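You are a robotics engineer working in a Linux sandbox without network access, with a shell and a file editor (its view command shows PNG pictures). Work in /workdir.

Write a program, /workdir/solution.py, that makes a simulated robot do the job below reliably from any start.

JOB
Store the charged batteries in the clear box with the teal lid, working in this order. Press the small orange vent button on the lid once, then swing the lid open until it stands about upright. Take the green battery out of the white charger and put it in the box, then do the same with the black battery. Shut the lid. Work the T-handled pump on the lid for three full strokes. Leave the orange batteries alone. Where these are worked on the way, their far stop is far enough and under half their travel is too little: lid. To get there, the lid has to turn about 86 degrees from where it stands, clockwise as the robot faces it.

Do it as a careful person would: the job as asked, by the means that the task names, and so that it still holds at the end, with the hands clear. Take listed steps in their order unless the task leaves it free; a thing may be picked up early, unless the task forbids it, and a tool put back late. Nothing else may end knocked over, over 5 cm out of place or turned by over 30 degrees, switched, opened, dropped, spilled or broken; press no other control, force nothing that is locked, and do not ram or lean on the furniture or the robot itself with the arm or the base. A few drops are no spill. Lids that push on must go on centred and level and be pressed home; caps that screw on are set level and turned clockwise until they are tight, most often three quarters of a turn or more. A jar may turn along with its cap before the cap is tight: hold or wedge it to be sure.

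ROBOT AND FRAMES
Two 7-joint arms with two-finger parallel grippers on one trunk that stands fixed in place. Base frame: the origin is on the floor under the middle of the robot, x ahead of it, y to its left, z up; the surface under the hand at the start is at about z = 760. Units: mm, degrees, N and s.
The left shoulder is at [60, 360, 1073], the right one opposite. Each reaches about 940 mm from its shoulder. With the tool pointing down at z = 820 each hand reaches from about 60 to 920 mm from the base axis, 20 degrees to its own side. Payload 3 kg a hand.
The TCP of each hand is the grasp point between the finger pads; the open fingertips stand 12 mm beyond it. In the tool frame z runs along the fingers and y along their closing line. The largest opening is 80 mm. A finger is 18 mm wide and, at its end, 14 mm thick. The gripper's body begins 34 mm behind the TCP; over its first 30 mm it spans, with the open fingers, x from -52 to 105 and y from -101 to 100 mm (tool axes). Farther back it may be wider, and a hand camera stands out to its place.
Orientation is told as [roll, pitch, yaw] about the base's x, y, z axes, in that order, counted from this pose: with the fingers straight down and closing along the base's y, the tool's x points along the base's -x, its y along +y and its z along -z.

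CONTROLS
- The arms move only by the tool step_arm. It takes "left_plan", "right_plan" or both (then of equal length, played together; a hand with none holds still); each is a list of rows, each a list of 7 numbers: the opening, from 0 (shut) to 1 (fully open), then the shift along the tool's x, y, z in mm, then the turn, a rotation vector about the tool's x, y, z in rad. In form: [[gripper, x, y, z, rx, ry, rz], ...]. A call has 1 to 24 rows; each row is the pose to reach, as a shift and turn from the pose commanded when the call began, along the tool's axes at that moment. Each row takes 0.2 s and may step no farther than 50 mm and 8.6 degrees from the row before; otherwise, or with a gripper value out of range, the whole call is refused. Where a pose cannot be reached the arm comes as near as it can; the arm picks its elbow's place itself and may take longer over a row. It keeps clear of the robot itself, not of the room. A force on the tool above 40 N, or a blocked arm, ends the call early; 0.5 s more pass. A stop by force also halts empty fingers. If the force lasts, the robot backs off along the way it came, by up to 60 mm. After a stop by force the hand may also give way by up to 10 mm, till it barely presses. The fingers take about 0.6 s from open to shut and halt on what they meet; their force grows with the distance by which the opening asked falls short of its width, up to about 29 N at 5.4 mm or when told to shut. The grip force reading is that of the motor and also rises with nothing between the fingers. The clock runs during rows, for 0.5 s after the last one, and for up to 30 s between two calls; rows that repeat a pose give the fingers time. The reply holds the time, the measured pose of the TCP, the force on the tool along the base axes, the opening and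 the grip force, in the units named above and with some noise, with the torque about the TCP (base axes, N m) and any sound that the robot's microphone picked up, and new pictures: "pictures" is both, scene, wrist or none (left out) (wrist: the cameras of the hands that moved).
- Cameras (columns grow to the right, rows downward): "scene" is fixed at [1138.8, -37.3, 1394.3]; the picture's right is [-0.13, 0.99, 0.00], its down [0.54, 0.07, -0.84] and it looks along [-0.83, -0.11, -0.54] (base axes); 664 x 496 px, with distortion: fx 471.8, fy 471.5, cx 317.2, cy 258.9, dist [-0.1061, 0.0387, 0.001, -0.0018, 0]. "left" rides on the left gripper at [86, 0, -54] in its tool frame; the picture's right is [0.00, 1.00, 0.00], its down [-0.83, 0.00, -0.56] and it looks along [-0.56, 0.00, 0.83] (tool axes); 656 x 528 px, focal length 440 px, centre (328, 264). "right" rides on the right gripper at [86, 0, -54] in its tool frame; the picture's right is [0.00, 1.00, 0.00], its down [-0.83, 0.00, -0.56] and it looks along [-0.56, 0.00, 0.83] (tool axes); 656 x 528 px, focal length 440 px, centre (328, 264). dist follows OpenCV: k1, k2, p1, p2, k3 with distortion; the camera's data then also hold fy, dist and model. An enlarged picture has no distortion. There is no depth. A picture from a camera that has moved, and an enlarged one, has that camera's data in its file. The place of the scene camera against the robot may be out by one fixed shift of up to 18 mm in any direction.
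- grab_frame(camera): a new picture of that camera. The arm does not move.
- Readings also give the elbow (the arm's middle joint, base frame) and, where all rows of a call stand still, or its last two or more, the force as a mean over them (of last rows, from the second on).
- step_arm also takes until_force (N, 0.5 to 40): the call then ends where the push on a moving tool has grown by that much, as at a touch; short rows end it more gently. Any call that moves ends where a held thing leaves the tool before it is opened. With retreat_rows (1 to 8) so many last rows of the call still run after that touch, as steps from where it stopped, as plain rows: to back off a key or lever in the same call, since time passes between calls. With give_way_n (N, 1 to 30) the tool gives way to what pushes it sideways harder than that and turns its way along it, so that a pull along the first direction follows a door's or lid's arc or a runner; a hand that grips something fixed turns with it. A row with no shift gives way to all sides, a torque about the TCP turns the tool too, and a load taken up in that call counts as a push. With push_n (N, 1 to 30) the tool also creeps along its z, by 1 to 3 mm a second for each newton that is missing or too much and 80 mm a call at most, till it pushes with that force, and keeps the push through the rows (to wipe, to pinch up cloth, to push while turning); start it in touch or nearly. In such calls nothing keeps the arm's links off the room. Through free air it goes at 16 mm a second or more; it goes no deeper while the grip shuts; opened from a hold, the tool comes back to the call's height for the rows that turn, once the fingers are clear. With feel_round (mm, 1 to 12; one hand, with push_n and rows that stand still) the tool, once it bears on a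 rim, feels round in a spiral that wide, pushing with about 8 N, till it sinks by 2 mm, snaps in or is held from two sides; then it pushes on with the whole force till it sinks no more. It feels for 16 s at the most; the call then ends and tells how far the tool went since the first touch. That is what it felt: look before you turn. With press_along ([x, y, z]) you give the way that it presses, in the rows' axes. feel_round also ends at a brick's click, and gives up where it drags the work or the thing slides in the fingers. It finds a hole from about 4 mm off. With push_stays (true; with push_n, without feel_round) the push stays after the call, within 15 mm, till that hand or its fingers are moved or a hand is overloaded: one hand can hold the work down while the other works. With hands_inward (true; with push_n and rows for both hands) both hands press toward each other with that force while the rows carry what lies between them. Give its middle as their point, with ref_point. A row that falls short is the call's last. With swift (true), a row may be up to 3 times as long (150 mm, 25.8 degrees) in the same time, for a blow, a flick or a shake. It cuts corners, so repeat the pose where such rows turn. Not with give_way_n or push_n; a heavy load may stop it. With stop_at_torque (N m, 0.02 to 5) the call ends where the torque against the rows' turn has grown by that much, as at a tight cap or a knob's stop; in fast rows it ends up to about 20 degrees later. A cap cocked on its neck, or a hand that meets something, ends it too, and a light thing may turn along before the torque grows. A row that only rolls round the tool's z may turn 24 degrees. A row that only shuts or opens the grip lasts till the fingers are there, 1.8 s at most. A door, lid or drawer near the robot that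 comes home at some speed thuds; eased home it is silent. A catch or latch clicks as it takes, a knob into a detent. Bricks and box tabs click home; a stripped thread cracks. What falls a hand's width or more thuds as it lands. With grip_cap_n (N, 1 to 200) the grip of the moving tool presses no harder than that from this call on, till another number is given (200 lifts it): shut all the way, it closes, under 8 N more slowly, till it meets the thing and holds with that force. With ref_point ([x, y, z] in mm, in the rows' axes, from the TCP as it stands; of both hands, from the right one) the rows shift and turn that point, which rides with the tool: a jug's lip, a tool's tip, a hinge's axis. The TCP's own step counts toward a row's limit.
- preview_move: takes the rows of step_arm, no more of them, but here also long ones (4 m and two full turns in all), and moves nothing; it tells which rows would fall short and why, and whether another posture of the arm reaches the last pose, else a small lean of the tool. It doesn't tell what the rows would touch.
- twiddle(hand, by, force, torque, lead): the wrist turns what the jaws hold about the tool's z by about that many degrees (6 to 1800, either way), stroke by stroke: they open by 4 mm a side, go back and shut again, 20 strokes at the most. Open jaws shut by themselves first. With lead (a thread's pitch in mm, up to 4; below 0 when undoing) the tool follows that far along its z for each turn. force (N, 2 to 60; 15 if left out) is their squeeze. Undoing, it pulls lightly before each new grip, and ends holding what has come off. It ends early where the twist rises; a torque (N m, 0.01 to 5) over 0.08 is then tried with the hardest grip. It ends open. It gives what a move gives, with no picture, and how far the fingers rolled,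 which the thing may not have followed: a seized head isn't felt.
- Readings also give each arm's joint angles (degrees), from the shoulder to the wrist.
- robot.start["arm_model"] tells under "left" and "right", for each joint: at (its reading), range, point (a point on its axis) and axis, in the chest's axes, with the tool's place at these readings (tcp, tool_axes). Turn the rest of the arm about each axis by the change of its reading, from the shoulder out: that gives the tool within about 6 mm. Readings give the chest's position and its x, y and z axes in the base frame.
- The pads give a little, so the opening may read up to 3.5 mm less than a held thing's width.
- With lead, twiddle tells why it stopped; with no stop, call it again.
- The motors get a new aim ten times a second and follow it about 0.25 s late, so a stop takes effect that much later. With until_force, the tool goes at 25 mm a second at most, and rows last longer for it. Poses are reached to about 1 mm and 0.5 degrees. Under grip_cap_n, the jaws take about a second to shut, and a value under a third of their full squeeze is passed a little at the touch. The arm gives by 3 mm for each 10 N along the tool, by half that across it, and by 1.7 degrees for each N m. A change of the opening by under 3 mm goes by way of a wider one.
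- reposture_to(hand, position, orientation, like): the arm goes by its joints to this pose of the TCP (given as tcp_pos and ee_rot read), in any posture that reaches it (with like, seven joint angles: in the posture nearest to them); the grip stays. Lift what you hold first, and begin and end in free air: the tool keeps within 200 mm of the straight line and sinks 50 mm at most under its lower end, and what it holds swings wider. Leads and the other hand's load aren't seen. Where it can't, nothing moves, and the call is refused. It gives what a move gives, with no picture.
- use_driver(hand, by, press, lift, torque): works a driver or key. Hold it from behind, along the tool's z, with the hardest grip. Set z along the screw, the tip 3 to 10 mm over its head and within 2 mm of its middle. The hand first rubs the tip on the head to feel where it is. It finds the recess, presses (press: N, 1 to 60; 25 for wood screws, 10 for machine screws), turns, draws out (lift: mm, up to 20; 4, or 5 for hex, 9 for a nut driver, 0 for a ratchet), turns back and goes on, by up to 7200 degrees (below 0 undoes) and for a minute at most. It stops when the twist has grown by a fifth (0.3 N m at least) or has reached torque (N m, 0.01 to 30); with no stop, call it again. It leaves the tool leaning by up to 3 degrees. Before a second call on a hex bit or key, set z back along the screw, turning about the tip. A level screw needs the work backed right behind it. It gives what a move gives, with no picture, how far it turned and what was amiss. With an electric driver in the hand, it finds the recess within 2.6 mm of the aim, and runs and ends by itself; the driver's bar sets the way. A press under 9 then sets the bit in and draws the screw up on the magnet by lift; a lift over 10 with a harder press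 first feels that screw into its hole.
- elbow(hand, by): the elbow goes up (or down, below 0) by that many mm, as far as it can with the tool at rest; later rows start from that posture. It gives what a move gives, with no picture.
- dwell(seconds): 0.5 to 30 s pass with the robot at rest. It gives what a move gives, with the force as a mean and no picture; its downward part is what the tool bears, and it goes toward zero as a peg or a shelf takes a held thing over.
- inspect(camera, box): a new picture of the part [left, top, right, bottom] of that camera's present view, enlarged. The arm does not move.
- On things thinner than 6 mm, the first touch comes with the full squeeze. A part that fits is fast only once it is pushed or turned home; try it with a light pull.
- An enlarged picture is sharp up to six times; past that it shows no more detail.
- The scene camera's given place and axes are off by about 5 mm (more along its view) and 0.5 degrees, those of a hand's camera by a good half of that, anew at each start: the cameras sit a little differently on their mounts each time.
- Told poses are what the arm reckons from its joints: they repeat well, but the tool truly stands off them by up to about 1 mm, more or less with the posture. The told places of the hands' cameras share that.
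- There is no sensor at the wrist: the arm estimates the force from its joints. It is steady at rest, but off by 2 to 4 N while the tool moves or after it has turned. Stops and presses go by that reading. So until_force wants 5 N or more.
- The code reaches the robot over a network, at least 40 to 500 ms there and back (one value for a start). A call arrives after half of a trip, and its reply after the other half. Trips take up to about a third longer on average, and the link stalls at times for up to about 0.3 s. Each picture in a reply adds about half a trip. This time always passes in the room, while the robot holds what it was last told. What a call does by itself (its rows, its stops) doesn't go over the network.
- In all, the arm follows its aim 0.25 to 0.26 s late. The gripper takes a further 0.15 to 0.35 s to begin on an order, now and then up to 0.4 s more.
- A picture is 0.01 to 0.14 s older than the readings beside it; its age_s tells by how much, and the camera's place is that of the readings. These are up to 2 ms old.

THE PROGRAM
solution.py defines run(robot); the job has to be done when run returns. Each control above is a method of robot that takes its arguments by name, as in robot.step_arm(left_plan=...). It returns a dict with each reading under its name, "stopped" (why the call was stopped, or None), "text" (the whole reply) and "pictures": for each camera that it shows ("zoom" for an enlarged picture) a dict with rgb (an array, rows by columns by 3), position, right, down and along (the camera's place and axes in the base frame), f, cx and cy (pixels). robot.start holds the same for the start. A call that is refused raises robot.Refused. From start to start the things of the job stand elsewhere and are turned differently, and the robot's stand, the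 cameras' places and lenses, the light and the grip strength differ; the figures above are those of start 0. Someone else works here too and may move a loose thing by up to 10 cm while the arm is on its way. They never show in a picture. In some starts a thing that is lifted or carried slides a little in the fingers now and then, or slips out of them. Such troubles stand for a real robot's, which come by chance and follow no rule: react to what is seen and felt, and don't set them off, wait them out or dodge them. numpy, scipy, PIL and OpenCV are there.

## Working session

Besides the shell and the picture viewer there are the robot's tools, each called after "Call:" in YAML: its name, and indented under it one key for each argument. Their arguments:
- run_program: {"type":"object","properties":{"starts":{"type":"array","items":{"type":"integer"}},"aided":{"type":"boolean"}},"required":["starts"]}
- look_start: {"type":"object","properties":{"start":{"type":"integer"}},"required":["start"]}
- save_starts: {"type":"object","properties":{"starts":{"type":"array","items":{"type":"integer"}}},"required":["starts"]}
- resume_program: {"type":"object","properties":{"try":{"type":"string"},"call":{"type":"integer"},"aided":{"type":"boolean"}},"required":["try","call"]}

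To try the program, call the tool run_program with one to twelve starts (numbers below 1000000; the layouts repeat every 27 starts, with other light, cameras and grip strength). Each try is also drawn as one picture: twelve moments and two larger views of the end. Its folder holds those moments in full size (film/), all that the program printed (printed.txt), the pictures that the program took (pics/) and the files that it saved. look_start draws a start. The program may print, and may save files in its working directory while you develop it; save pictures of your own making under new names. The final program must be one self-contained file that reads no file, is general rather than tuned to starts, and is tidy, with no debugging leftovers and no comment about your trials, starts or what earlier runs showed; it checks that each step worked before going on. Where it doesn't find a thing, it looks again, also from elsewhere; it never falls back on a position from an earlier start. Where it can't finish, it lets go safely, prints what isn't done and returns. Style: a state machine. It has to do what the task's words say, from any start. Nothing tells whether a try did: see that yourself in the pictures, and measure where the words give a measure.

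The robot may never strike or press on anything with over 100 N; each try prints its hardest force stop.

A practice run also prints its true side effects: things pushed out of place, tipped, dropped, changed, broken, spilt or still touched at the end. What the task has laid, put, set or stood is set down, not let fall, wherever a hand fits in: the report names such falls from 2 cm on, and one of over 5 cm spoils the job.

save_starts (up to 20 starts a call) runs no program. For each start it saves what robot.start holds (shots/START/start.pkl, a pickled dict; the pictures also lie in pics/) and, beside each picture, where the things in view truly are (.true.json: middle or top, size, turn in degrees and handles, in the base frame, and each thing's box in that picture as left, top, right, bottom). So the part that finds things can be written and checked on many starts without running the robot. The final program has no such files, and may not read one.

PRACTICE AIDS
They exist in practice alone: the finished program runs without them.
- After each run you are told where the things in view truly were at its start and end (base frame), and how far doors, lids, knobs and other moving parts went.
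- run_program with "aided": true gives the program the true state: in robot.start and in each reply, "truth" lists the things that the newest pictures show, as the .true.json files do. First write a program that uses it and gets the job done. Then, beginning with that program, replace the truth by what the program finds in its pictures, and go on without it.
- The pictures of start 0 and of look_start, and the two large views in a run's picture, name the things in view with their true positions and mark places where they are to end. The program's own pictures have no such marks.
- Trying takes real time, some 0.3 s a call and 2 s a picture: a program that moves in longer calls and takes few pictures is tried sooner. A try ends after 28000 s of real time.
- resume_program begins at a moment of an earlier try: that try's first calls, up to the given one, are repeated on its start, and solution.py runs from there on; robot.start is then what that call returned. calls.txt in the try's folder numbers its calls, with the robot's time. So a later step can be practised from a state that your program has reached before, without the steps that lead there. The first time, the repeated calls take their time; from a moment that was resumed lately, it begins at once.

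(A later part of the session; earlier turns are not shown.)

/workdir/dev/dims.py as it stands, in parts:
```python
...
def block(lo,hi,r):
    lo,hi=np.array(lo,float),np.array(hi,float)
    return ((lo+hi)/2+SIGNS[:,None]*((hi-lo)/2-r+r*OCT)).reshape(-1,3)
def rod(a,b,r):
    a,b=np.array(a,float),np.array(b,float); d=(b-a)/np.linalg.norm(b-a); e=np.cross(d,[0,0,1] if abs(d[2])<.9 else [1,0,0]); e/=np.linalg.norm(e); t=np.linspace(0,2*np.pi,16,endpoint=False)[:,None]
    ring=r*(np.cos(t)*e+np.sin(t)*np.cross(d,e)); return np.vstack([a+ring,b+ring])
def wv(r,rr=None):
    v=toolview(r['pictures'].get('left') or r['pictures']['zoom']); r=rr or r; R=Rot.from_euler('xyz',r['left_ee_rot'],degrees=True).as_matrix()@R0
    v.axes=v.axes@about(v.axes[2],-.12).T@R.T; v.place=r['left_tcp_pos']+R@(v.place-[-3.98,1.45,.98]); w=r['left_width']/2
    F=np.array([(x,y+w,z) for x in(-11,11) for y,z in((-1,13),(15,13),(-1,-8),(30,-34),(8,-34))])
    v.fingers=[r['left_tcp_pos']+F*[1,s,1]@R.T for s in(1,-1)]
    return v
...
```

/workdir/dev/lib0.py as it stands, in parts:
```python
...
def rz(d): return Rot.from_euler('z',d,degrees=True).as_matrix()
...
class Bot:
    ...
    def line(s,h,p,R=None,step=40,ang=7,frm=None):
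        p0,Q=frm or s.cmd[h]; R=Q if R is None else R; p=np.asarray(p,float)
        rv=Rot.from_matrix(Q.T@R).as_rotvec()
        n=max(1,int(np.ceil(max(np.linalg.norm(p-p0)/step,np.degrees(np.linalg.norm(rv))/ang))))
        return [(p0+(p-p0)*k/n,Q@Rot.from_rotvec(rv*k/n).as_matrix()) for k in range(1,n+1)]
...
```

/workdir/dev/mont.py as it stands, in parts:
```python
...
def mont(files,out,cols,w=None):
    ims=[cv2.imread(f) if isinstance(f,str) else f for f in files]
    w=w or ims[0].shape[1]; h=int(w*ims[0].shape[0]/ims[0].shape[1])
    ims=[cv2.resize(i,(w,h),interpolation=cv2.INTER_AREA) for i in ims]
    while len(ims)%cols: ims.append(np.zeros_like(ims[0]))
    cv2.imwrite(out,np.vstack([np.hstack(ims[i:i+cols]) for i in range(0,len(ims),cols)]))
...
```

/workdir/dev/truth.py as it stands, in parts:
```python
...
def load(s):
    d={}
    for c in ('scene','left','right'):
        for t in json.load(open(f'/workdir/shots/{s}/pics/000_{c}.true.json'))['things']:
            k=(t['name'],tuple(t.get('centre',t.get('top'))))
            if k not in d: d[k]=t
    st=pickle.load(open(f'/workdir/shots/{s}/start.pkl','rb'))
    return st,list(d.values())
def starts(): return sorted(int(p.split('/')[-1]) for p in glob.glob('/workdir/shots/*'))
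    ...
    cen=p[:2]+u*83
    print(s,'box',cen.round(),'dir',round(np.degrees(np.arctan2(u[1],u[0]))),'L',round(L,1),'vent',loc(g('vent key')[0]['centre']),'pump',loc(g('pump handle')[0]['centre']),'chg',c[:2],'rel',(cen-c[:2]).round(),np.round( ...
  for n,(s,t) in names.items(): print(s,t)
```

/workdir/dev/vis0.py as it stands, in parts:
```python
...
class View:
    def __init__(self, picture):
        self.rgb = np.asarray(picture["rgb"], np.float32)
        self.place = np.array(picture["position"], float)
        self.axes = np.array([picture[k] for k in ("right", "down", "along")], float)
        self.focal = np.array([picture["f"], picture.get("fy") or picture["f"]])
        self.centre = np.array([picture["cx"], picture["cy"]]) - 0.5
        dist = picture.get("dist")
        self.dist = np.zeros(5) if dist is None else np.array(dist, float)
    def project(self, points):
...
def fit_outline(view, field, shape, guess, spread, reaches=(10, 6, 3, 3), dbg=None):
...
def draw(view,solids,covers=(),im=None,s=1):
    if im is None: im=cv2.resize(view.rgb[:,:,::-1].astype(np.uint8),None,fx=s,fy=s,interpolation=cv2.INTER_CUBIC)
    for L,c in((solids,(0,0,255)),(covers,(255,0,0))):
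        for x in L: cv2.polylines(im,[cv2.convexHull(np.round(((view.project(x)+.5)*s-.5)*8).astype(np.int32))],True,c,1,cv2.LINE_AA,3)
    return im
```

View /tmp/a.jpg

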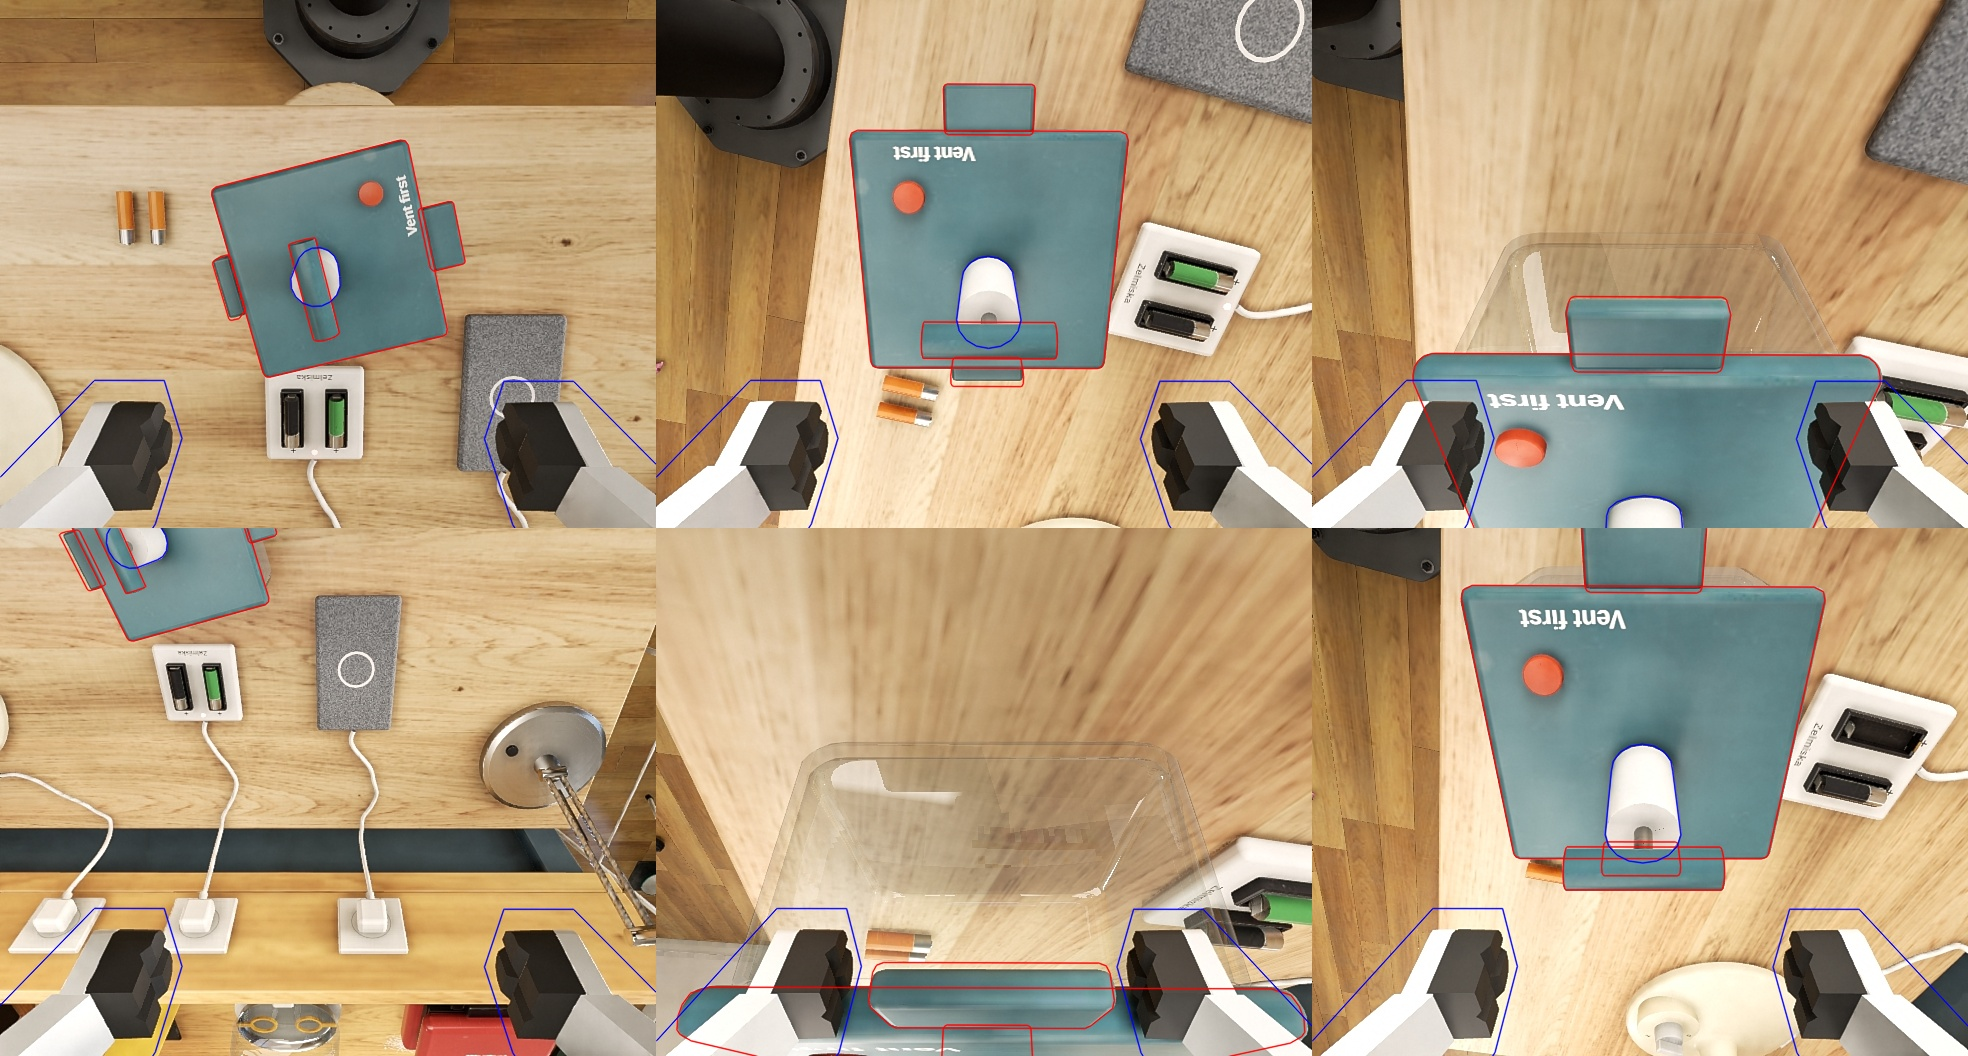

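```bash
cd /workdir/dev; sed '/^items=\[\]/,$d' dims.py > dimlib.py; cat > dims2.py <<'E'
from dimlib import *
items=[]
for run in('002','003','005'):
    for t,r in pickle.load(open(f'/workdir/runs/{run}_start0/log.pkl','rb')):
        if 'left' in r['pictures'] and r['left_width']>40 and t in('top','top2','chg_far','chg_near','arc88','arc45',''): 
            v=wv(r); px=v.project(np.array([[690,-80,780.]]))[0]
            if 80<px[0]<580 and 50<px[1]<450: items.append((run+t,v))
names='x0 x1 hw z0 z1 r sep'.split()
p=np.array([-29,29.5,10.5,777,785,1.5,22])
def model(x,p):
    W=lambda s:s@rz(x[2]).T+[x[0],x[1],0]
    return [W(block([p[0],s*p[6]-p[2],p[3]],[p[1],s*p[6]+p[2],p[4]],p[5])) for s in(1,-1)],[W(rod([-26,s*22,786],[26,s*22,786],7.2)) for s in(1,-1)]
for it in range(8):
    H=np.eye(len(p))*.3; g=np.zeros(len(p)); ims=[]
    for t,v in items:
        x0=[690,-80,0]; d={}
        def sh(x): a,b=model(x[:3],x[3:]); return a,b+v.fingers
        sp=np.array([.5,.5,.2]); f=np.clip((220-cv2.GaussianBlur(v.rgb.min(2),(0,0),.7))/180,0,1)
        x,q=fit_outline(v,f,sh,np.r_[x0,p],np.r_[sp,[.001]*len(p)],(5,3),d)
        if not d: continue
        A=d['H']; K=A[3:,:3]@np.linalg.inv(A[:3,:3]+np.diag(sp**-2)); H+=A[3:,3:]-K@A[:3,3:]; g+=d['g'][3:]
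        if it==7:
            print(t,(x[:3]-x0).round(2),round(q,2)); a,b=model(x[:3],p); im=draw(v,a+[block([640,-130,760],[740,-30,778],5)],b,s=3)
            c=(v.project(np.array([[690,-80,780.]]))[0]*3).astype(int); ims.append(cv2.getRectSubPix(im,(640,560),tuple(map(float,c))))
    p=p+np.linalg.solve(H,g)
print(dict(zip(names,p.round(1).tolist())))
mont([ims[i] for i in(0,1,2,3,5,-1)],'/tmp/a.jpg',3)
# lamp and fan overlay
ims=[]
for s in(4,7,12,16,17,14):
    st,T=truth.load(s); c=np.mean([t['centre'] for t in T if t['name']=='rechargeable battery' and t['centre'][2]>780],0)*[1,1,0]
    v=View(st['pictures']['scene'])
    S=[rod([-100,428,1085],[-100,428,1130],78)+c,rod([-75,433,1130],[-75,433,1216],45)+c,rod([110,468,760],[110,468,785],88)+c,rod([-60,436,1190],[180,480,1020],15)+c,
       rod([-55,-350,1025],[30,-373,1025],136)+c,block([298,-500,760],[340,500,1030],1)+c]
    ims.append(draw(v,S))
mont(ims,'/tmp/b.jpg',3,560)
E
python3 dims2.py
```

```text
002top [-0.06  0.29 -0.  ] 0.85
002chg_far [-0.12  0.52 -0.  ] 1.0
002chg_near [-0.16 -0.54  0.03] 0.78
002top2 [0.14 0.08 0.  ] 1.0
003arc45 [ 0.14 -0.01  0.01] 0.99
003arc88 [-0.04  0.32  0.01] 1.0
003 [-0.03  0.19 -0.  ] 0.78
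003 [0.02 0.29 0.04] 0.73
005 [-0.02  0.4   0.  ] 1.0
005arc45 [-0.02  0.37  0.01] 1.0
005 [0.15 0.23 0.01] 1.0
{'x0': -29.0, 'x1': 31.4, 'hw': 11.3, 'z0': 772.2, 'z1': 781.6, 'r': 1.6, 'sep': 22.2}
```

View /tmp/a.jpg

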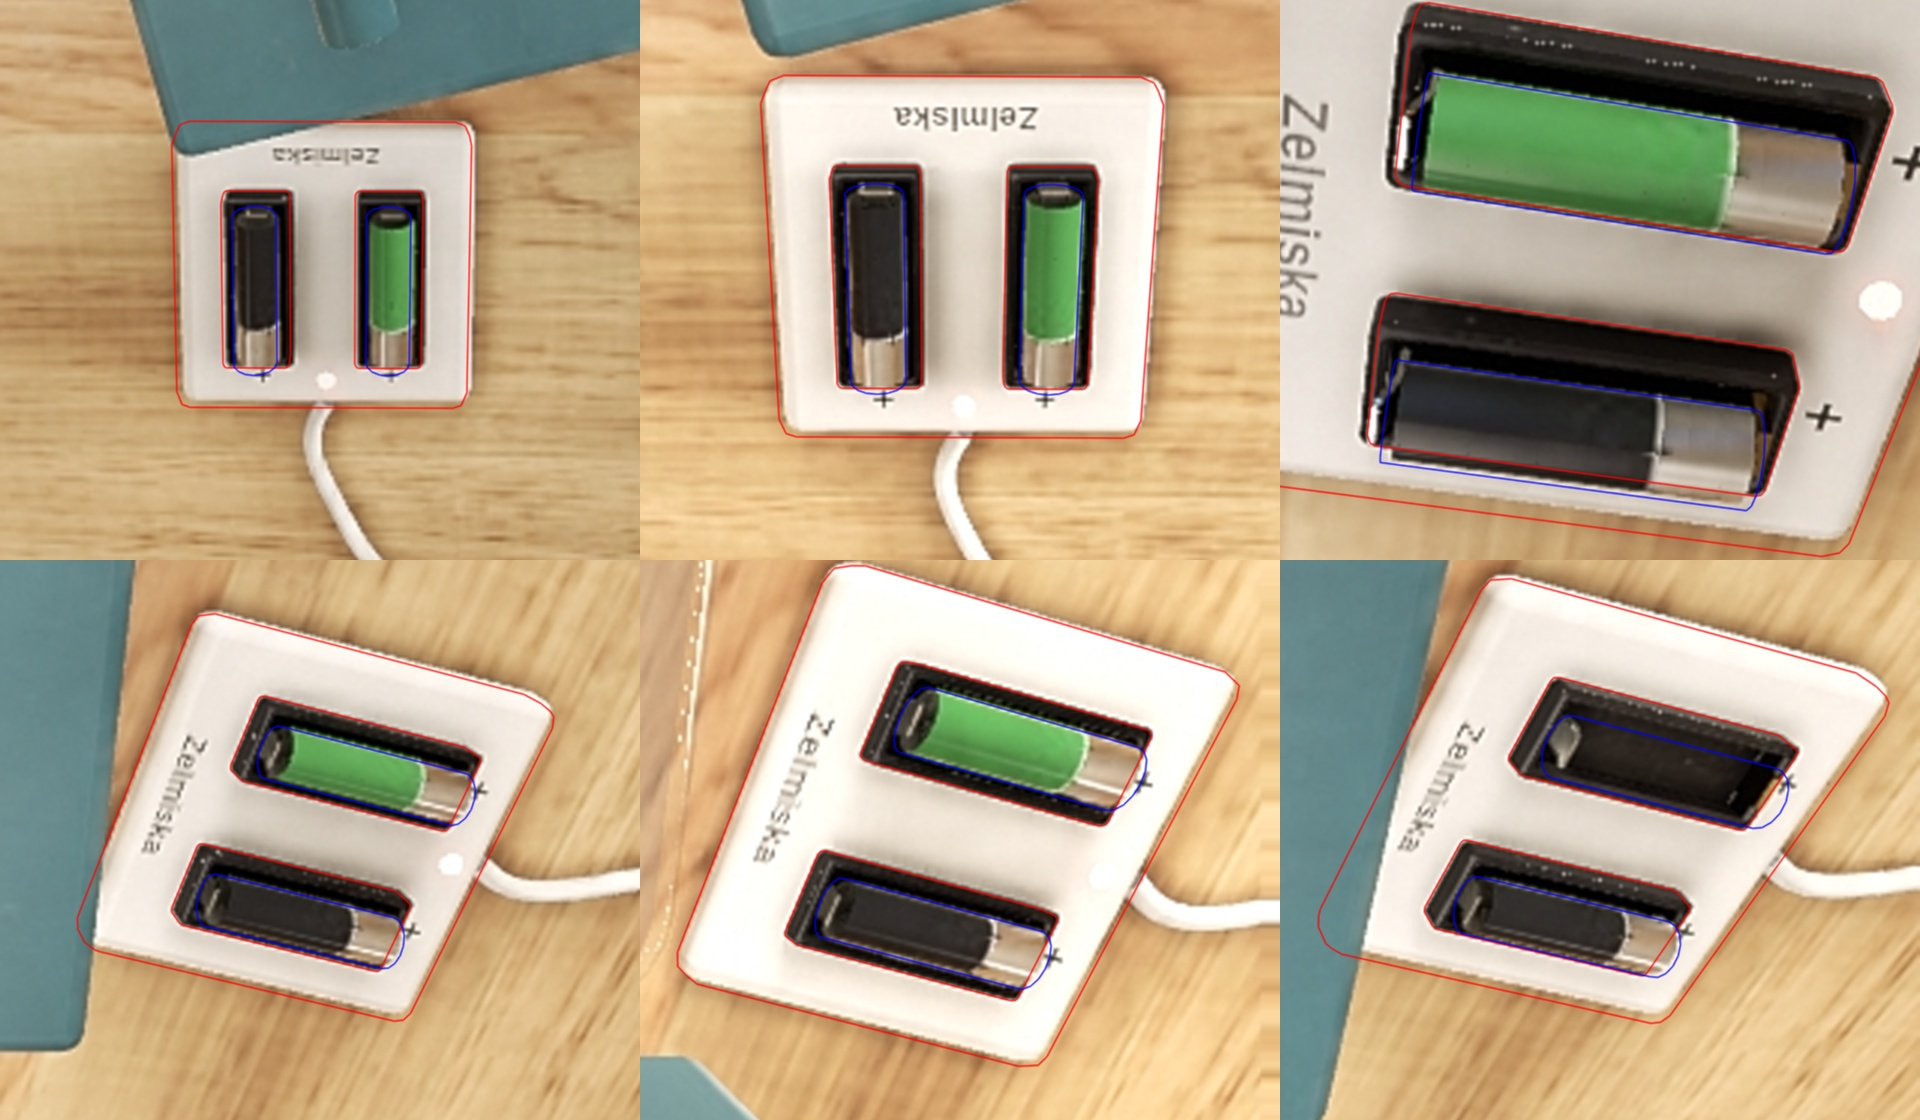

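View /tmp/b.jpg

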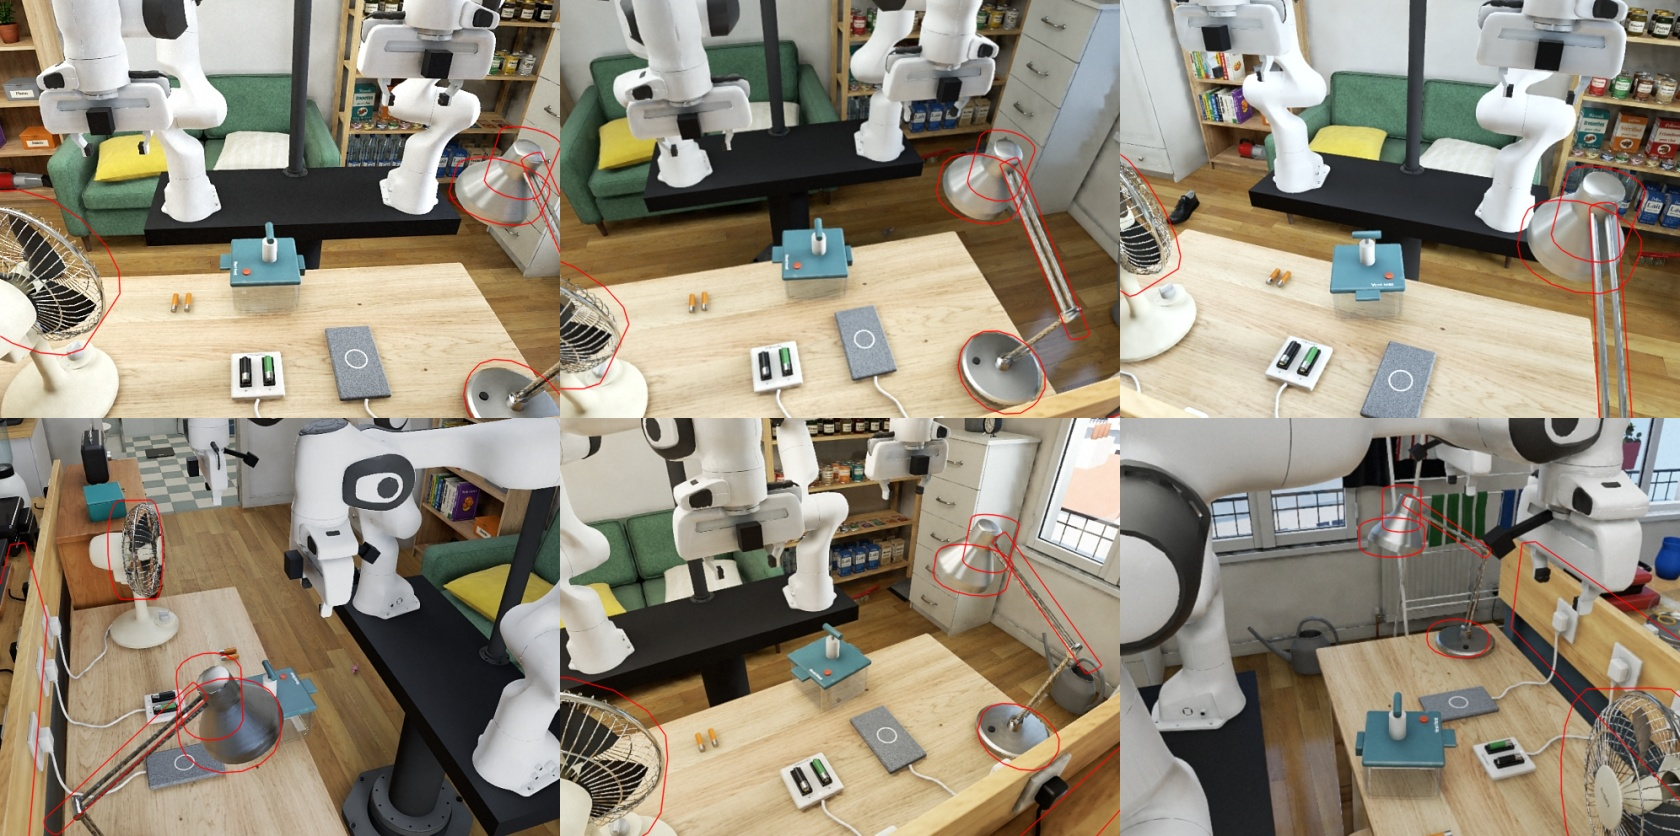

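```bash
mkdir -p /workdir/src; cd /workdir/src; cat > a_things.py <<'E'
"""Store the two charged batteries in the vacuum box.

A state machine (class Job) vents and opens the box, moves the green and then
the black battery into it, shuts the lid and pumps three strokes. Things are
found by fitting their shapes to the pictures, and are looked at again just
before they are touched. Every path is tried on a model of the arm first.

Lengths are in mm and angles in degrees. A pose is (x, y, z, facing, lean):
facing is the heading of the hand's camera side, and lean tips the fingers
toward that side, about their closing line.
"""
import enum
import itertools
from typing import NamedTuple

import cv2
import numpy as np
from scipy.spatial.transform import Rotation

DESK = 760.0
HOVER = DESK + 340            # at this height the hand turns freely over the open lid
WIDE = 80.0                   # the gripper's full opening
STROKES = 3

# The box, as (from the hinge toward the tab, along the hinge, height).
HINGE = np.array([0.0, 0.0, DESK + 94])
MIDDLE = np.array([83.0, 0.0, DESK + 4])
RIM = DESK + 88
INSIDE = 71.0                 # from the middle to a wall
BUTTON = np.array([125.0, 45.0, DESK + 104])
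TAB = np.array([176.0, 0.0, DESK + 93])
TAB_WIDTH = 50.0
HANDLE = np.array([73.0, 0.0, DESK + 172])
HANDLE_WIDTH = 16.0
PUMP_TRAVEL = 40.0
UPRIGHT = 88.0

# The charger and its batteries.
BAY_OFFSET = 22.0
BAY_TOP = DESK + 22
SEATED = DESK + 26            # height of a battery's axis in its bay
CELL_WIDTH = 13.5
CELL_LENGTH = 50.0

# The fingers, along the tool from the TCP.
FINGERTIP = 12.0
GROOVE = 3.0


class Setback(Exception):
    """A step did not work; it may be tried again after a new look."""


# --------------------------------------------------------------------------
# Shapes
# --------------------------------------------------------------------------

CORNERS = np.array(list(itertools.product((-1.0, 1.0), repeat=3)))
ROUNDING = np.array(list(itertools.product((0.0, 1.0), repeat=3))[1:])
ROUNDING /= np.linalg.norm(ROUNDING, axis=1, keepdims=True)


def turn(axis, angle):
    return Rotation.from_euler(axis, angle, degrees=True).as_matrix()


def wrap(angle):
    return (angle + 180.0) % 360.0 - 180.0


def apart(a, b):
    """Distance between two places, seen from above."""
    return float(np.hypot(a[0] - b[0], a[1] - b[1]))


def block(low, high, radius):
    """Points whose hull is a block with rounded edges."""
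    low, high = np.array(low, float), np.array(high, float)
    reach = (high - low) / 2 - radius + radius * ROUNDING
    return ((low + high) / 2 + CORNERS[:, None] * reach).reshape(-1, 3)


def rod(centre, axis, length, width):
    """Points whose hull is a cylinder along axis 0, 1 or 2."""
    angles = np.linspace(0, 2 * np.pi, 16, endpoint=False)
    points = [(end * length, width * np.cos(a), width * np.sin(a))
              for end in (-1, 1) for a in angles]
    return np.roll(points, axis, 1) / 2 + centre


# The slab has points along its length, so that a part of it can be drawn
# when the rest is behind the camera.
LID_PARTS = (
    np.vstack([block((9.6, -75, RIM), (end, 75, RIM + 12), 4.7) for end in (60, 110, 160.2)]),
    block((156, -24.6, RIM), (184.2, 24.6, RIM + 10), 2.2),
    rod(HANDLE, 1, 60, HANDLE_WIDTH))
HINGE_PART = block((-5, -24.5, RIM - 8), (5, 24.5, RIM + 11), 2)
BARREL_PART = rod((HANDLE[0], 0, RIM + 38), 2, 52, 32)
PAD_PART = np.array(
    [(side * (2.65 + 6.8 * np.cos(a)), WIDE / 2 + y, 5 + 6.8 * np.sin(a))
     for side in (-1, 1) for a in np.linspace(0, np.pi / 2, 5) for y in (0.3, 8.95)]
    + [(x, WIDE / 2 + y, -5.8) for x in (-9.45, 9.45) for y in (0.3, 8.7)])


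class Box(NamedTuple):
    """The middle of the hinge, the heading of the tab and the lid's angle."""
    x: float
    y: float
    heading: float
    angle: float

    def on_body(self, points):
        return np.asarray(points) @ turn("z", self.heading).T + (self.x, self.y, 0)

    def on_lid(self, points):
        return self.on_body((points - HINGE) @ turn("y", -self.angle).T + HINGE)

    @property
    def middle(self):
        return self.on_body(MIDDLE)

    def centred(self, place):
        x, y = np.asarray(place[:2]) - self.middle[:2] + (self.x, self.y)
        return self._replace(x=x, y=y)

    def holds(self, place):
        offset = (place - self.middle) @ turn("z", self.heading)
        return bool(np.abs(offset[:2]).max() < INSIDE + 2)

    def shape(self):
        """The teal solids, and those that may hide them."""
        teal = [self.on_lid(part) for part in LID_PARTS] + [self.on_body(HINGE_PART)]
        return teal, [self.on_lid(BARREL_PART)]


class Charger(NamedTuple):
    """The point between the bays, and the heading of their length."""
    x: float
    y: float
    heading: float

    def on_body(self, points):
        return np.asarray(points) @ turn("z", self.heading).T + (self.x, self.y, 0)

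    def shape(self):
        """The black bays, and the batteries that may hide them."""
        sides = (-BAY_OFFSET, BAY_OFFSET)
        bays = [block((-30, y - 11.1, DESK + 12), (30, y + 11.1, BAY_TOP), 1.6) for y in sides]
        cells = [rod((0, y, SEATED), 0, CELL_LENGTH + 2, CELL_WIDTH) for y in sides]
        return [self.on_body(bay) for bay in bays], [self.on_body(cell) for cell in cells]


class Cell(NamedTuple):
    """A battery: its middle, the heading of its length, and whether it is in a bay."""
    place: np.ndarray
    heading: float
    seated: bool


E
cat > b_vision.py <<'E'
# --------------------------------------------------------------------------
# Seeing
# --------------------------------------------------------------------------

class View:
    """A picture with its camera, and maps of the colours that matter."""

    def __init__(self, picture, place=None, axes=None):
        told_axes = [picture[key] for key in ("right", "down", "along")]
        self.place = np.array(picture["position"] if place is None else place, float)
        self.axes = np.array(told_axes if axes is None else axes, float)
        self.focal = np.array([picture["f"], picture.get("fy") or picture["f"]], float)
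        self.centre = np.array([picture["cx"], picture["cy"]]) - 0.5
        dist = picture.get("dist")
        self.dist = np.zeros(5) if dist is None else np.array(dist, float)

        rgb = cv2.GaussianBlur(np.asarray(picture["rgb"], np.float32), (0, 0), 0.7)
        red, green, blue = cv2.split(rgb)
        level = (red + green + blue) / 3 + 20
        self.teal = np.clip((np.minimum(green, blue) - red) / level / 0.3 + 0.2, 0, 1)
        self.green = (green - np.maximum(red, blue)) / level
        self.orange = (red - green) / level
        self.warm = (red - blue) / level
        self.light = red / np.float32(np.percentile(red[::4, ::4], 85) + 1)
        self.dark = np.clip((150 - np.maximum(np.maximum(red, green), blue)) / 110, 0, 1)
        self.clear = np.zeros_like(red)
        self.clear[4:-4, 4:-4] = 1

    def depth(self, points):
        return (points - self.place) @ self.axes[2]

    def project(self, points):
        local = (points - self.place) @ self.axes.T
        depth = np.maximum(local[..., 2], 1.0)
        x, y = local[..., 0] / depth, local[..., 1] / depth
        if self.dist.any():
            k1, k2, p1, p2, k3 = self.dist
            r = np.minimum(x * x + y * y, 1.5)
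            k = 1 + r * (k1 + r * (k2 + r * k3))
            x, y = (x * k + 2 * p1 * x * y + p2 * (r + 2 * x * x),
                    y * k + 2 * p2 * x * y + p1 * (r + 2 * y * y))
        return np.stack([x, y], -1) * self.focal + self.centre

    def ground(self, pixels, height):
        """Where the rays through these pixels pass the given height."""
        flat = (np.reshape(pixels, (-1, 1, 2)) - self.centre) / self.focal
        flat = cv2.undistortPoints(flat, np.eye(3), self.dist)[:, 0]
        rays = flat @ self.axes[:2] + self.axes[2]
        return self.place + rays * (height - self.place[2]) / np.minimum(rays[:, 2:], -1e-3)

    def erase(self, image, solids):
        for solid in solids:
            pixels = np.round(self.project(solid)).astype(np.int32)
            cv2.fillConvexPoly(image, cv2.convexHull(pixels), 0)

    def at(self, image, points):
        return sample(image, self.project(points))


def sample(image, pixels):
    x, y = (np.atleast_2d(pixels[..., k]).astype(np.float32) for k in (0, 1))
    return cv2.remap(image, x, y, cv2.INTER_LINEAR).reshape(pixels.shape[:-1])


def blobs(mask, least_area):
    found = cv2.findContours(mask.astype(np.uint8), cv2.RETR_EXTERNAL, cv2.CHAIN_APPROX_NONE)[0]
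    return [blob for blob in found if cv2.contourArea(blob) >= least_area]


def within_reach(place):
    return 200 < place[0] < 1000 and abs(place[1]) < 600


def desk_grid(span, step):
    steps = np.arange(-span, span + 0.1, step)
    return np.array([(x, y, 0.0) for x in steps for y in steps])


class Outline:
    """Evenly spaced points on the outline that convex solids have in a view."""

    def __init__(self, view, solids, covers):
        points = np.vstack(solids + covers)
        pixels, depth = view.project(points), view.depth(points)
        owner = np.repeat(np.arange(len(solids + covers)), [len(s) for s in solids + covers])
        hulls = {}
        for n in np.unique(owner):
            mine = np.flatnonzero((owner == n) & (depth > 20))
            if len(mine) > 3:
                order = cv2.convexHull(pixels[mine].astype(np.float32), returnPoints=False)
                ring = mine[order[:, 0]]
                sides = pixels[np.roll(ring, -1)] - pixels[ring]
                length = np.linalg.norm(sides, axis=1) + 1e-9
                hulls[n] = ring, sides[:, ::-1] * (1, -1) / length[:, None], length
        rows = [np.zeros((0, 5))]
        for n in sorted(set(hulls) & set(range(len(solids)))):
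            ring, normal, length = hulls[n]
            way = np.r_[0, np.cumsum(length)]
            marks = np.arange(0, way[-1], max(3.0, way[-1] / 1500))
            side = np.searchsorted(way, marks, "right").clip(1, len(ring)) - 1
            a, b, share = ring[side], np.roll(ring, -1)[side], (marks - way[side]) / length[side]
            spots = pixels[a] + (pixels[b] - pixels[a]) * share[:, None]
            free = np.ones(len(marks), bool)
            for other, out, _ in (hull for m, hull in hulls.items() if m != n):
                free &= (spots @ out.T - (out * pixels[other]).sum(1)).max(1) > 2
            share = share * depth[a] / (share * depth[a] + (1 - share) * depth[b])
            rows.append(np.column_stack([a, b, share, normal[side]])[free])
        rows = np.vstack(rows)
        self.ends, self.share, self.normal = rows[:, :2].T.astype(int), rows[:, 2:3], rows[:, 3:]

    def on(self, solids):
        """The same points on solids that may have moved a little."""
        first, second = np.vstack(solids)[self.ends]
        return first + (second - first) * self.share


def slide_outline(view, image, shape, shifts, slack):
    """The shift at which a shape stands out best in a colour map, and how well."""
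    outline = Outline(view, *shape)
    some = slice(None, None, len(outline.normal) // 120 + 1)
    points, normal = outline.on(shape[0])[some], outline.normal[some]
    if len(points) < 10:
        return 0.0, np.zeros(3)
    across = normal * np.maximum(slack * view.focal[0] / view.depth(points), 1.5)[:, None]
    pixels = view.project(points + shifts[:, None])
    inner, outer = pixels - across, pixels + across
    seen = sample(view.clear, inner) * sample(view.clear, outer)
    contrast = (seen * (sample(image, inner) - sample(image, outer))).mean(1)
    best = np.argmax(contrast * (1 - 1e-3 * np.linalg.norm(shifts, axis=1)))
    return float(contrast[best]), shifts[best]


def fit_outline(view, image, shape, guess, spread, reaches):
    """Fit shape(values) to the edges of a colour map.

    Gives the values, the share of the visible outline that lies on an edge,
    and the share of the outline that is visible.
    """
    guess, stiffness = np.array(guess, float), np.array(spread, float) ** -2
    values = guess.copy()
    for reach in reaches:
        solids, covers = shape(values)
        outline = Outline(view, solids, covers)
        if len(outline.normal) < 20:
            return guess, 0.0, 0.0
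        pixels = view.project(outline.on(solids))
        steps = np.arange(-reach - 1, reach + 1.1, 0.5)
        lines = pixels[:, None] + steps[:, None] * outline.normal[:, None]
        seen = sample(view.clear, lines).min(1) > 0.9
        if seen.sum() < 20:
            return guess, 0.0, 0.0
        profile = sample(image, lines)
        drop = profile[:, :-4] - profile[:, 4:]
        near = np.abs(np.arange(drop.shape[1]) - drop.argmax(1)[:, None]) <= 3
        peak = near * np.clip(drop - drop.max(1, keepdims=True) / 2, 0, None) + 1e-9
        offset = peak @ steps[2:-2] / peak.sum(1)
        trust = seen * np.clip(drop.max(1) / 0.25 - 0.2, 0, 1)
        nudged = [view.project(outline.on(shape(values + nudge)[0]))
                  for nudge in 0.05 * np.eye(len(values))]
        slope = ((nudged - pixels) * outline.normal).sum(2).T / 0.05
        change = np.zeros(len(values))
        for scale in reach / np.array([1, 2, 3, 4]):
            weight = 0.1 * trust / (1 + ((offset - slope @ change) / scale) ** 2) ** 2
            change = np.linalg.solve(slope.T * weight @ slope + np.diag(stiffness),
                                     slope.T @ (weight * offset) + stiffness * (guess - values))
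        values += change
    matched = (np.abs(offset - slope @ change) < 2) & (trust > 0.4)
    return values, matched.sum() / seen.sum(), seen.mean()


class Mount(NamedTuple):
    """A hand camera's place and axes in the tool frame, and how sure they are."""
    place: np.ndarray
    axes: np.ndarray
    match: float


def calibrate(picture, tcp, tool):
    """Correct the told mount of a hand camera by where it sees the open finger pads."""
    told = [picture[key] for key in ("right", "down", "along")]
    view = View(picture, (picture["position"] - tcp) @ tool, np.array(told) @ tool)

    def twist(values):
        return Rotation.from_rotvec(view.axes[2] * values[3], degrees=True).as_matrix()

    def pads(values):
        return [PAD_PART * (1, side, 1) @ twist(values).T + values[:3] for side in (-1, 1)], []

    toward = -view.place / np.linalg.norm(view.place)
    shifts = np.vstack([desk_grid(8, 0.5) @ view.axes + toward * far for far in range(-6, 7, 3)])
    shift = slide_outline(view, view.dark, pads(np.zeros(4)), shifts, 0.65)[1]
    values, match, _ = fit_outline(view, view.dark, pads, [*shift, 0], (5, 5, 5, 0.5), (6, 4, 3))
    if match < 0.6:
        return Mount(view.place, view.axes, 0.0)
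    return Mount((view.place - values[:3]) @ twist(values), view.axes @ twist(values), match)


def fit_box(view, box, span, step):
    """Settle a guess of the box on its outline; also gives fit_outline's two shares."""
    shift = slide_outline(view, view.teal, box.shape(), desk_grid(span, step), 0.7 * step)[1]
    values, match, seen = fit_outline(
        view, view.teal, lambda values: Box(*values).shape(),
        box.centred(box.middle + shift), (6, 6, 4, 5 if box.angle > 3 else 1), (14, 8, 4, 3))
    return Box(*values), match, seen


def sees_button(view, box):
    spots = box.on_lid(BUTTON + desk_grid(4, 4))
    return bool(np.mean(view.at(view.orange, spots) > 0.4) > 0.7)


def track_box(view, box):
    """The box, if the view shows it about where it was."""
    found, match, _ = fit_box(view, box, 9, 3)
    return found if match > 0.6 and apart(found.middle, box.middle) < 14 else None


def search_box(view, angles, known=None):
    """Look for the box all over a view. Gives a score up to about 1, and the box."""
    headings = range(0, 360, 15) if known is None else known.heading + np.arange(-45, 46, 15)
    guesses = []
    for blob, angle in itertools.product(blobs(view.teal * view.clear > 0.55, 400), angles):
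        edge = view.ground(blob[::3], RIM + 10 + 80 * np.sin(np.radians(angle)))
        size = cv2.contourArea(edge[:, :2].astype(np.float32))
        if not within_reach(edge.mean(0)) or size < 2500:
            continue
        for heading in headings:
            box = Box(0, 0, heading, angle)
            box = box.centred(edge.mean(0) + box.middle - box.on_lid(LID_PARTS[0]).mean(0))
            contrast, shift = slide_outline(view, view.teal, box.shape(), desk_grid(70, 10), 7)
            guesses.append((contrast, box.centred(box.middle + shift)))
    results = [(0.0, None)]
    for _, guess in sorted(guesses, reverse=True)[:6]:
        box, match, seen = fit_box(view, guess, 8, 4)
        face = box.on_lid(desk_grid(50, 20) + (MIDDLE[0], 0, RIM + 6))
        filled = view.at(view.teal * view.clear, face).sum() / (view.at(view.clear, face).sum() + 1)
        doubt = 0.7 if box.angle < 20 and not sees_button(view, box) else 1.0
        results.append((match * min(1, seen / 0.7) * min(1, filled / 0.6) * doubt, box))
    return max(results, key=lambda result: result[0])


def track_charger(view, charger):
    """The charger, if the view shows it about where it was."""
    dark = np.clip(1.1 - view.light / 0.8, 0, 1)
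    shift = slide_outline(view, dark, charger.shape(), desk_grid(12, 1.5), 1.5)[1]
    values, match, seen = fit_outline(view, dark, lambda values: Charger(*values).shape(),
                                      np.add(charger, shift), (5, 5, 5), (5, 3, 2))
    return Charger(*values) if match > 0.6 and seen > 0.6 else None


def search_charger(view):
    """Look all over a view for two dark bays side by side on white."""
    grid = np.stack(np.meshgrid(np.arange(250, 1050, 2.5), np.arange(-600, 600, 2.5),
                                [BAY_TOP - 3], indexing="ij"), -1)[:, :, 0]
    white = np.clip(view.light / 0.8, 0, 1) * np.clip(1.4 - 2 * np.abs(view.warm), 0, 1)
    dark = np.clip(1.3 - view.light / 0.6, 0, 1)
    pixels = view.project(grid)
    white, dark = sample(white * view.clear, pixels), sample(dark * view.clear, pixels)
    window = desk_grid(60, 2.5).reshape(49, 49, 3)
    guesses = []
    for heading in range(-90, 90, 10):
        along, across, _ = np.moveaxis(window @ turn("z", heading), -1, 0)
        strips = ((dark, -BAY_OFFSET, 9), (dark, BAY_OFFSET, 9),
                  (white, 0, 5), (white, -42, 4), (white, 42, 4))
        score = 1.0
        for image, middle, half in strips:
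            kernel = np.float32((np.abs(along) < 28) & (np.abs(across - middle) < half))
            score = score * cv2.filter2D(image, -1, kernel / kernel.sum())
        x, y, _ = grid.reshape(-1, 3)[score.argmax()]
        guesses.append((score.max(), Charger(x, y, heading)))
    score, guess = max(guesses)
    return track_charger(view, guess) if score > 0.15 else None


def seated_cells(view, charger):
    """The batteries in the bays, by colour. The black one shows by its bright cap."""
    def shade(image, side, first, last):
        spots = [(x, side + y, SEATED) for x in np.linspace(first, last, 5) for y in (-3, 0, 3)]
        return np.median(view.at(image, charger.on_body(spots)))

    cells = {}
    for side in (-BAY_OFFSET, BAY_OFFSET):
        cell = Cell(charger.on_body((0, side, SEATED)), charger.heading, True)
        ends = shade(view.light, side, 17, 23), shade(view.light, side, -23, -17)
        if shade(view.green, side, -8, 8) > 0.12:
            cells["green"] = cell
        elif max(ends) > shade(view.light, side, -8, 8) + 0.17:
            cells["black"] = cell
    return cells


def loose_cells(view, colour, charger):
    """All patches in a view with the colour and size of a lying battery's sleeve."""
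    if colour == "green":
        mask = view.clear * (view.green > 0.12)
    else:
        mask = view.clear * (view.light < 0.42) * (view.teal < 0.6) * (view.warm < 0.35)
        view.erase(mask, charger.shape()[0] if charger else [])
    mask = cv2.morphologyEx(mask, cv2.MORPH_CLOSE, np.ones((3, 3)))
    mask = cv2.morphologyEx(mask, cv2.MORPH_OPEN, np.ones((4, 4)))
    cells = []
    for blob in blobs(mask, 100):
        edge = view.ground(blob, DESK + CELL_WIDTH / 2)[:, :2].astype(np.float32)
        (x, y), (length, width), heading = cv2.minAreaRect(edge)
        if length < width:
            length, width, heading = width, length, heading + 90
        if 27 < length < 64 and 8 < width < 24 and cv2.contourArea(edge) > 0.6 * length * width:
            cells.append(Cell(np.array([x, y, DESK + CELL_WIDTH / 2]), heading, False))
    return [cell for cell in cells if within_reach(cell.place)]


E
cd ../dev; cat > tv.py <<'E'
import truth,time,pickle,sys
exec(open('/workdir/src/a_things.py').read()+open('/workdir/src/b_vision.py').read())
np.set_printoptions(suppress=True,precision=1)
for s in truth.starts():
    st,T=truth.load(s); l=[t for t in T if t['name']=='lid'][0]; u=np.subtract(l['handles'][0],l['pivot']); B=Box(*l['pivot'][:2],np.degrees(np.arctan2(u[1],u[0])),0)
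    c=np.mean([t['centre'] for t in T if t['name']=='rechargeable battery' and t['centre'][2]>780],0)
    out=f'{s:2d}'
    for cam in('scene','left','right'):
        p=st['pictures'][cam]; t0=time.time()
        if cam=='scene': v=View(p)
        else:
            R=np.diag([-1.,1,-1]); tcp=np.array(st[cam+'_tcp_pos']); m=calibrate(p,tcp,R); v=View(p,tcp+R@m.place,m.axes@R.T); out+=f' cal{m.match:.2f}'
        sc,b=search_box(v,[0]); ch=search_charger(v)
        out+=f' B{sc:.2f}'+(f' {apart(b.middle,B.middle):.1f} {wrap(b.heading-B.heading):.1f}' if sc>.3 else '')
        if ch: out+=f' C{np.array(ch[:2])-c[:2]-[1.2,0]} {ch.heading:.1f} '+''.join(k[0] for k in seated_cells(v,ch))
        out+=' L%d%d'%(len(loose_cells(v,'green',ch)),len(loose_cells(v,'black',ch)))+' |'
    print(out,f'{time.time()-t0:.1f}s')
E
python3 tv.py
```

```text
 0 B0.76 1.8 -0.1 C[ 3.9 -2. ] -0.1 bg L10 | cal0.90 B0.36 3.4 90.2 C[-1.3  0.4] -0.0 bg L11 | cal0.86 B0.42 1.2 -0.2 C[-0.7  0. ] -0.1 bg L11 | 1.5s
 1 B0.52 12.9 -0.6 C[-6.7 10.9] 0.1 bg L10 | cal0.90 B0.23 C[-0.2 -2.4] 0.1 bg L10 | cal0.79 B0.18 C[ 1.8 -0.7] -0.0 bg L10 | 1.6s
 2 B0.95 15.9 1.4 C[-11.9   0.1] 0.0 bg L10 | cal0.90 B0.47 2.7 0.5 C[ 2.7 -0.8] 0.0 bg L10 | cal0.81 B0.00 C[0.5 1.7] -0.1 bg L10 | 1.2s
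 3 B0.94 16.1 0.7 C[-13.7  -1.7] 0.3 bg L10 | cal0.89 B0.18 L10 | cal0.81 B0.65 2.5 -0.1 C[-0.4 -1.7] -0.2 bg L10 | 1.8s
 4 B0.88 6.8 -0.6 C[ 4.6 -3.2] 0.2 bg L10 | cal0.88 B0.23 C[ 1.4 -2.2] 0.0 bg L10 | cal0.80 B0.15 C[0.3 2. ] 0.0 bg L10 | 1.7s
 5 B0.70 17.4 -1.1 C[10.1 -9.8] 0.3 bg L10 | cal0.92 B0.09 C[ 1.2 -1.3] -0.1 bg L10 | cal0.88 B0.70 0.8 -0.3 C[ 1.5 -2.3] 0.1 bg L10 | 1.7s
 6 B0.82 13.0 -0.3 C[11.1  0.9] 0.6 bg L10 | cal0.89 B0.50 2.4 -0.1 C[ 3.9 -5.2] -0.2 bg L11 | cal0.86 B0.34 2.4 0.2 C[-0.5  2.9] 0.2 bg L11 | 1.5s
 7 B0.63 8.4 4.6 C[-6.8  4.8] 0.3 bg L10 | cal0.89 B0.40 0.5 -0.1 C[-2.  -2.4] 0.1 bg L10 | cal0.82 B0.68 4.2 -1.4 C[ 1.8 -1.5] 0.0 bg L10 | 1.4s
 8 B0.93 7.3 1.9 C[-8.1  4.5] 0.3 bg L10 | cal0.77 B0.13 L10 | cal0.92 B0.13 C[ 0.7 -0.9] 0.2 bg L10 | 1.6s
 9 B0.84 9.1 -0.7 C[8.5 7.7] 0.3 bg L10 | cal0.89 B0.30 2.9 -0.2 C[-0.3 -1.4] 0.1 bg L10 | cal0.82 B0.33 3.2 -0.1 C[-1.2  1.2] 0.2 bg L10 | 1.5s
10 B0.91 20.3 -1.5 C[-16.4 -11.9] 0.3 bg L10 | cal0.80 B0.65 1.0 -0.8 C[ 1.2 -5.1] -0.2 bg L10 | cal0.85 B0.71 2.0 1.3 C[4.2 2.5] 0.2 bg L10 | 1.6s
11 B0.90 12.0 0.1 C[-8.8 -9.2] 0.3 bg L11 | cal0.86 B0.67 1.5 0.3 L10 | cal0.70 B0.48 4.0 0.5 C[5.1 3.5] 0.3 bg L10 | 1.7s
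12 B0.49 23.3 -2.9 C[-21.2  -5.3] 0.6 bg L10 | cal0.90 B0.48 2.0 -0.7 C[ 0.9 -3.6] -0.1 bg L10 | cal0.79 B0.48 2.1 -0.3 C[1.2 0.9] 0.1 bg L11 | 1.8s
13 B0.63 20.7 -4.6 C[ 5.5 15.6] 0.4 bg L11 | cal0.87 B0.47 3.7 1.0 C[2.6 0.4] -0.1 bg L10 | cal0.89 B0.71 2.5 0.2 C[0.5 0.6] 0.1 bg L10 | 1.7s
14 B0.80 19.0 0.1 C[ 15.4 -10.2] 0.1 bg L00 | cal0.91 B0.08 C[ 0.7 -2.3] -0.0 bg L13 | cal0.84 B0.13 C[ 2.4 -1.3] -0.1 bg L11 | 1.6s
15 B0.52 20.6 -1.6 C[ 11.  -16.8] 0.3 bg L10 | cal0.88 B0.52 2.8 -0.1 C[-0.1 -4.6] -0.1 bg L10 | cal0.79 B0.50 0.7 -0.9 C[-3.7 -1.4] -0.1 bg L10 | 1.5s
16 B0.53 11.8 -3.1 L11 | cal0.86 B0.60 1.8 -0.4 C[ 3.8 -4.9] -0.3 bg L10 | cal0.86 B0.20 C[-2.4  1. ] 0.3 bg L10 | 1.6s
17 B0.51 17.6 2.1 C[-17.1   3.1] 0.1 bg L10 | cal0.87 B0.49 2.3 0.3 C[ 0.8 -2.6] -0.0 bg L10 | cal0.81 B0.36 1.6 -0.1 C[-2.3 -0.1] 0.2 bg L11 | 1.4s
18 B0.64 6.9 -5.1 C[-7.   8.4] -0.0 bg L10 | cal0.91 B0.36 3.1 1.5 C[-0.1 -3.4] -0.1 bg L11 | cal0.78 B0.37 2.0 0.2 C[2.  1.4] 0.3 bg L10 | 1.7s
19 B0.56 12.7 3.4 C[10.8 -3. ] 0.5 bg L10 | cal0.92 B0.31 5.9 1.8 C[ 3.7 -1.7] 0.0 bg L10 | cal0.78 B0.12 C[-0.2  1.9] 0.1 bg L10 | 1.6s
```

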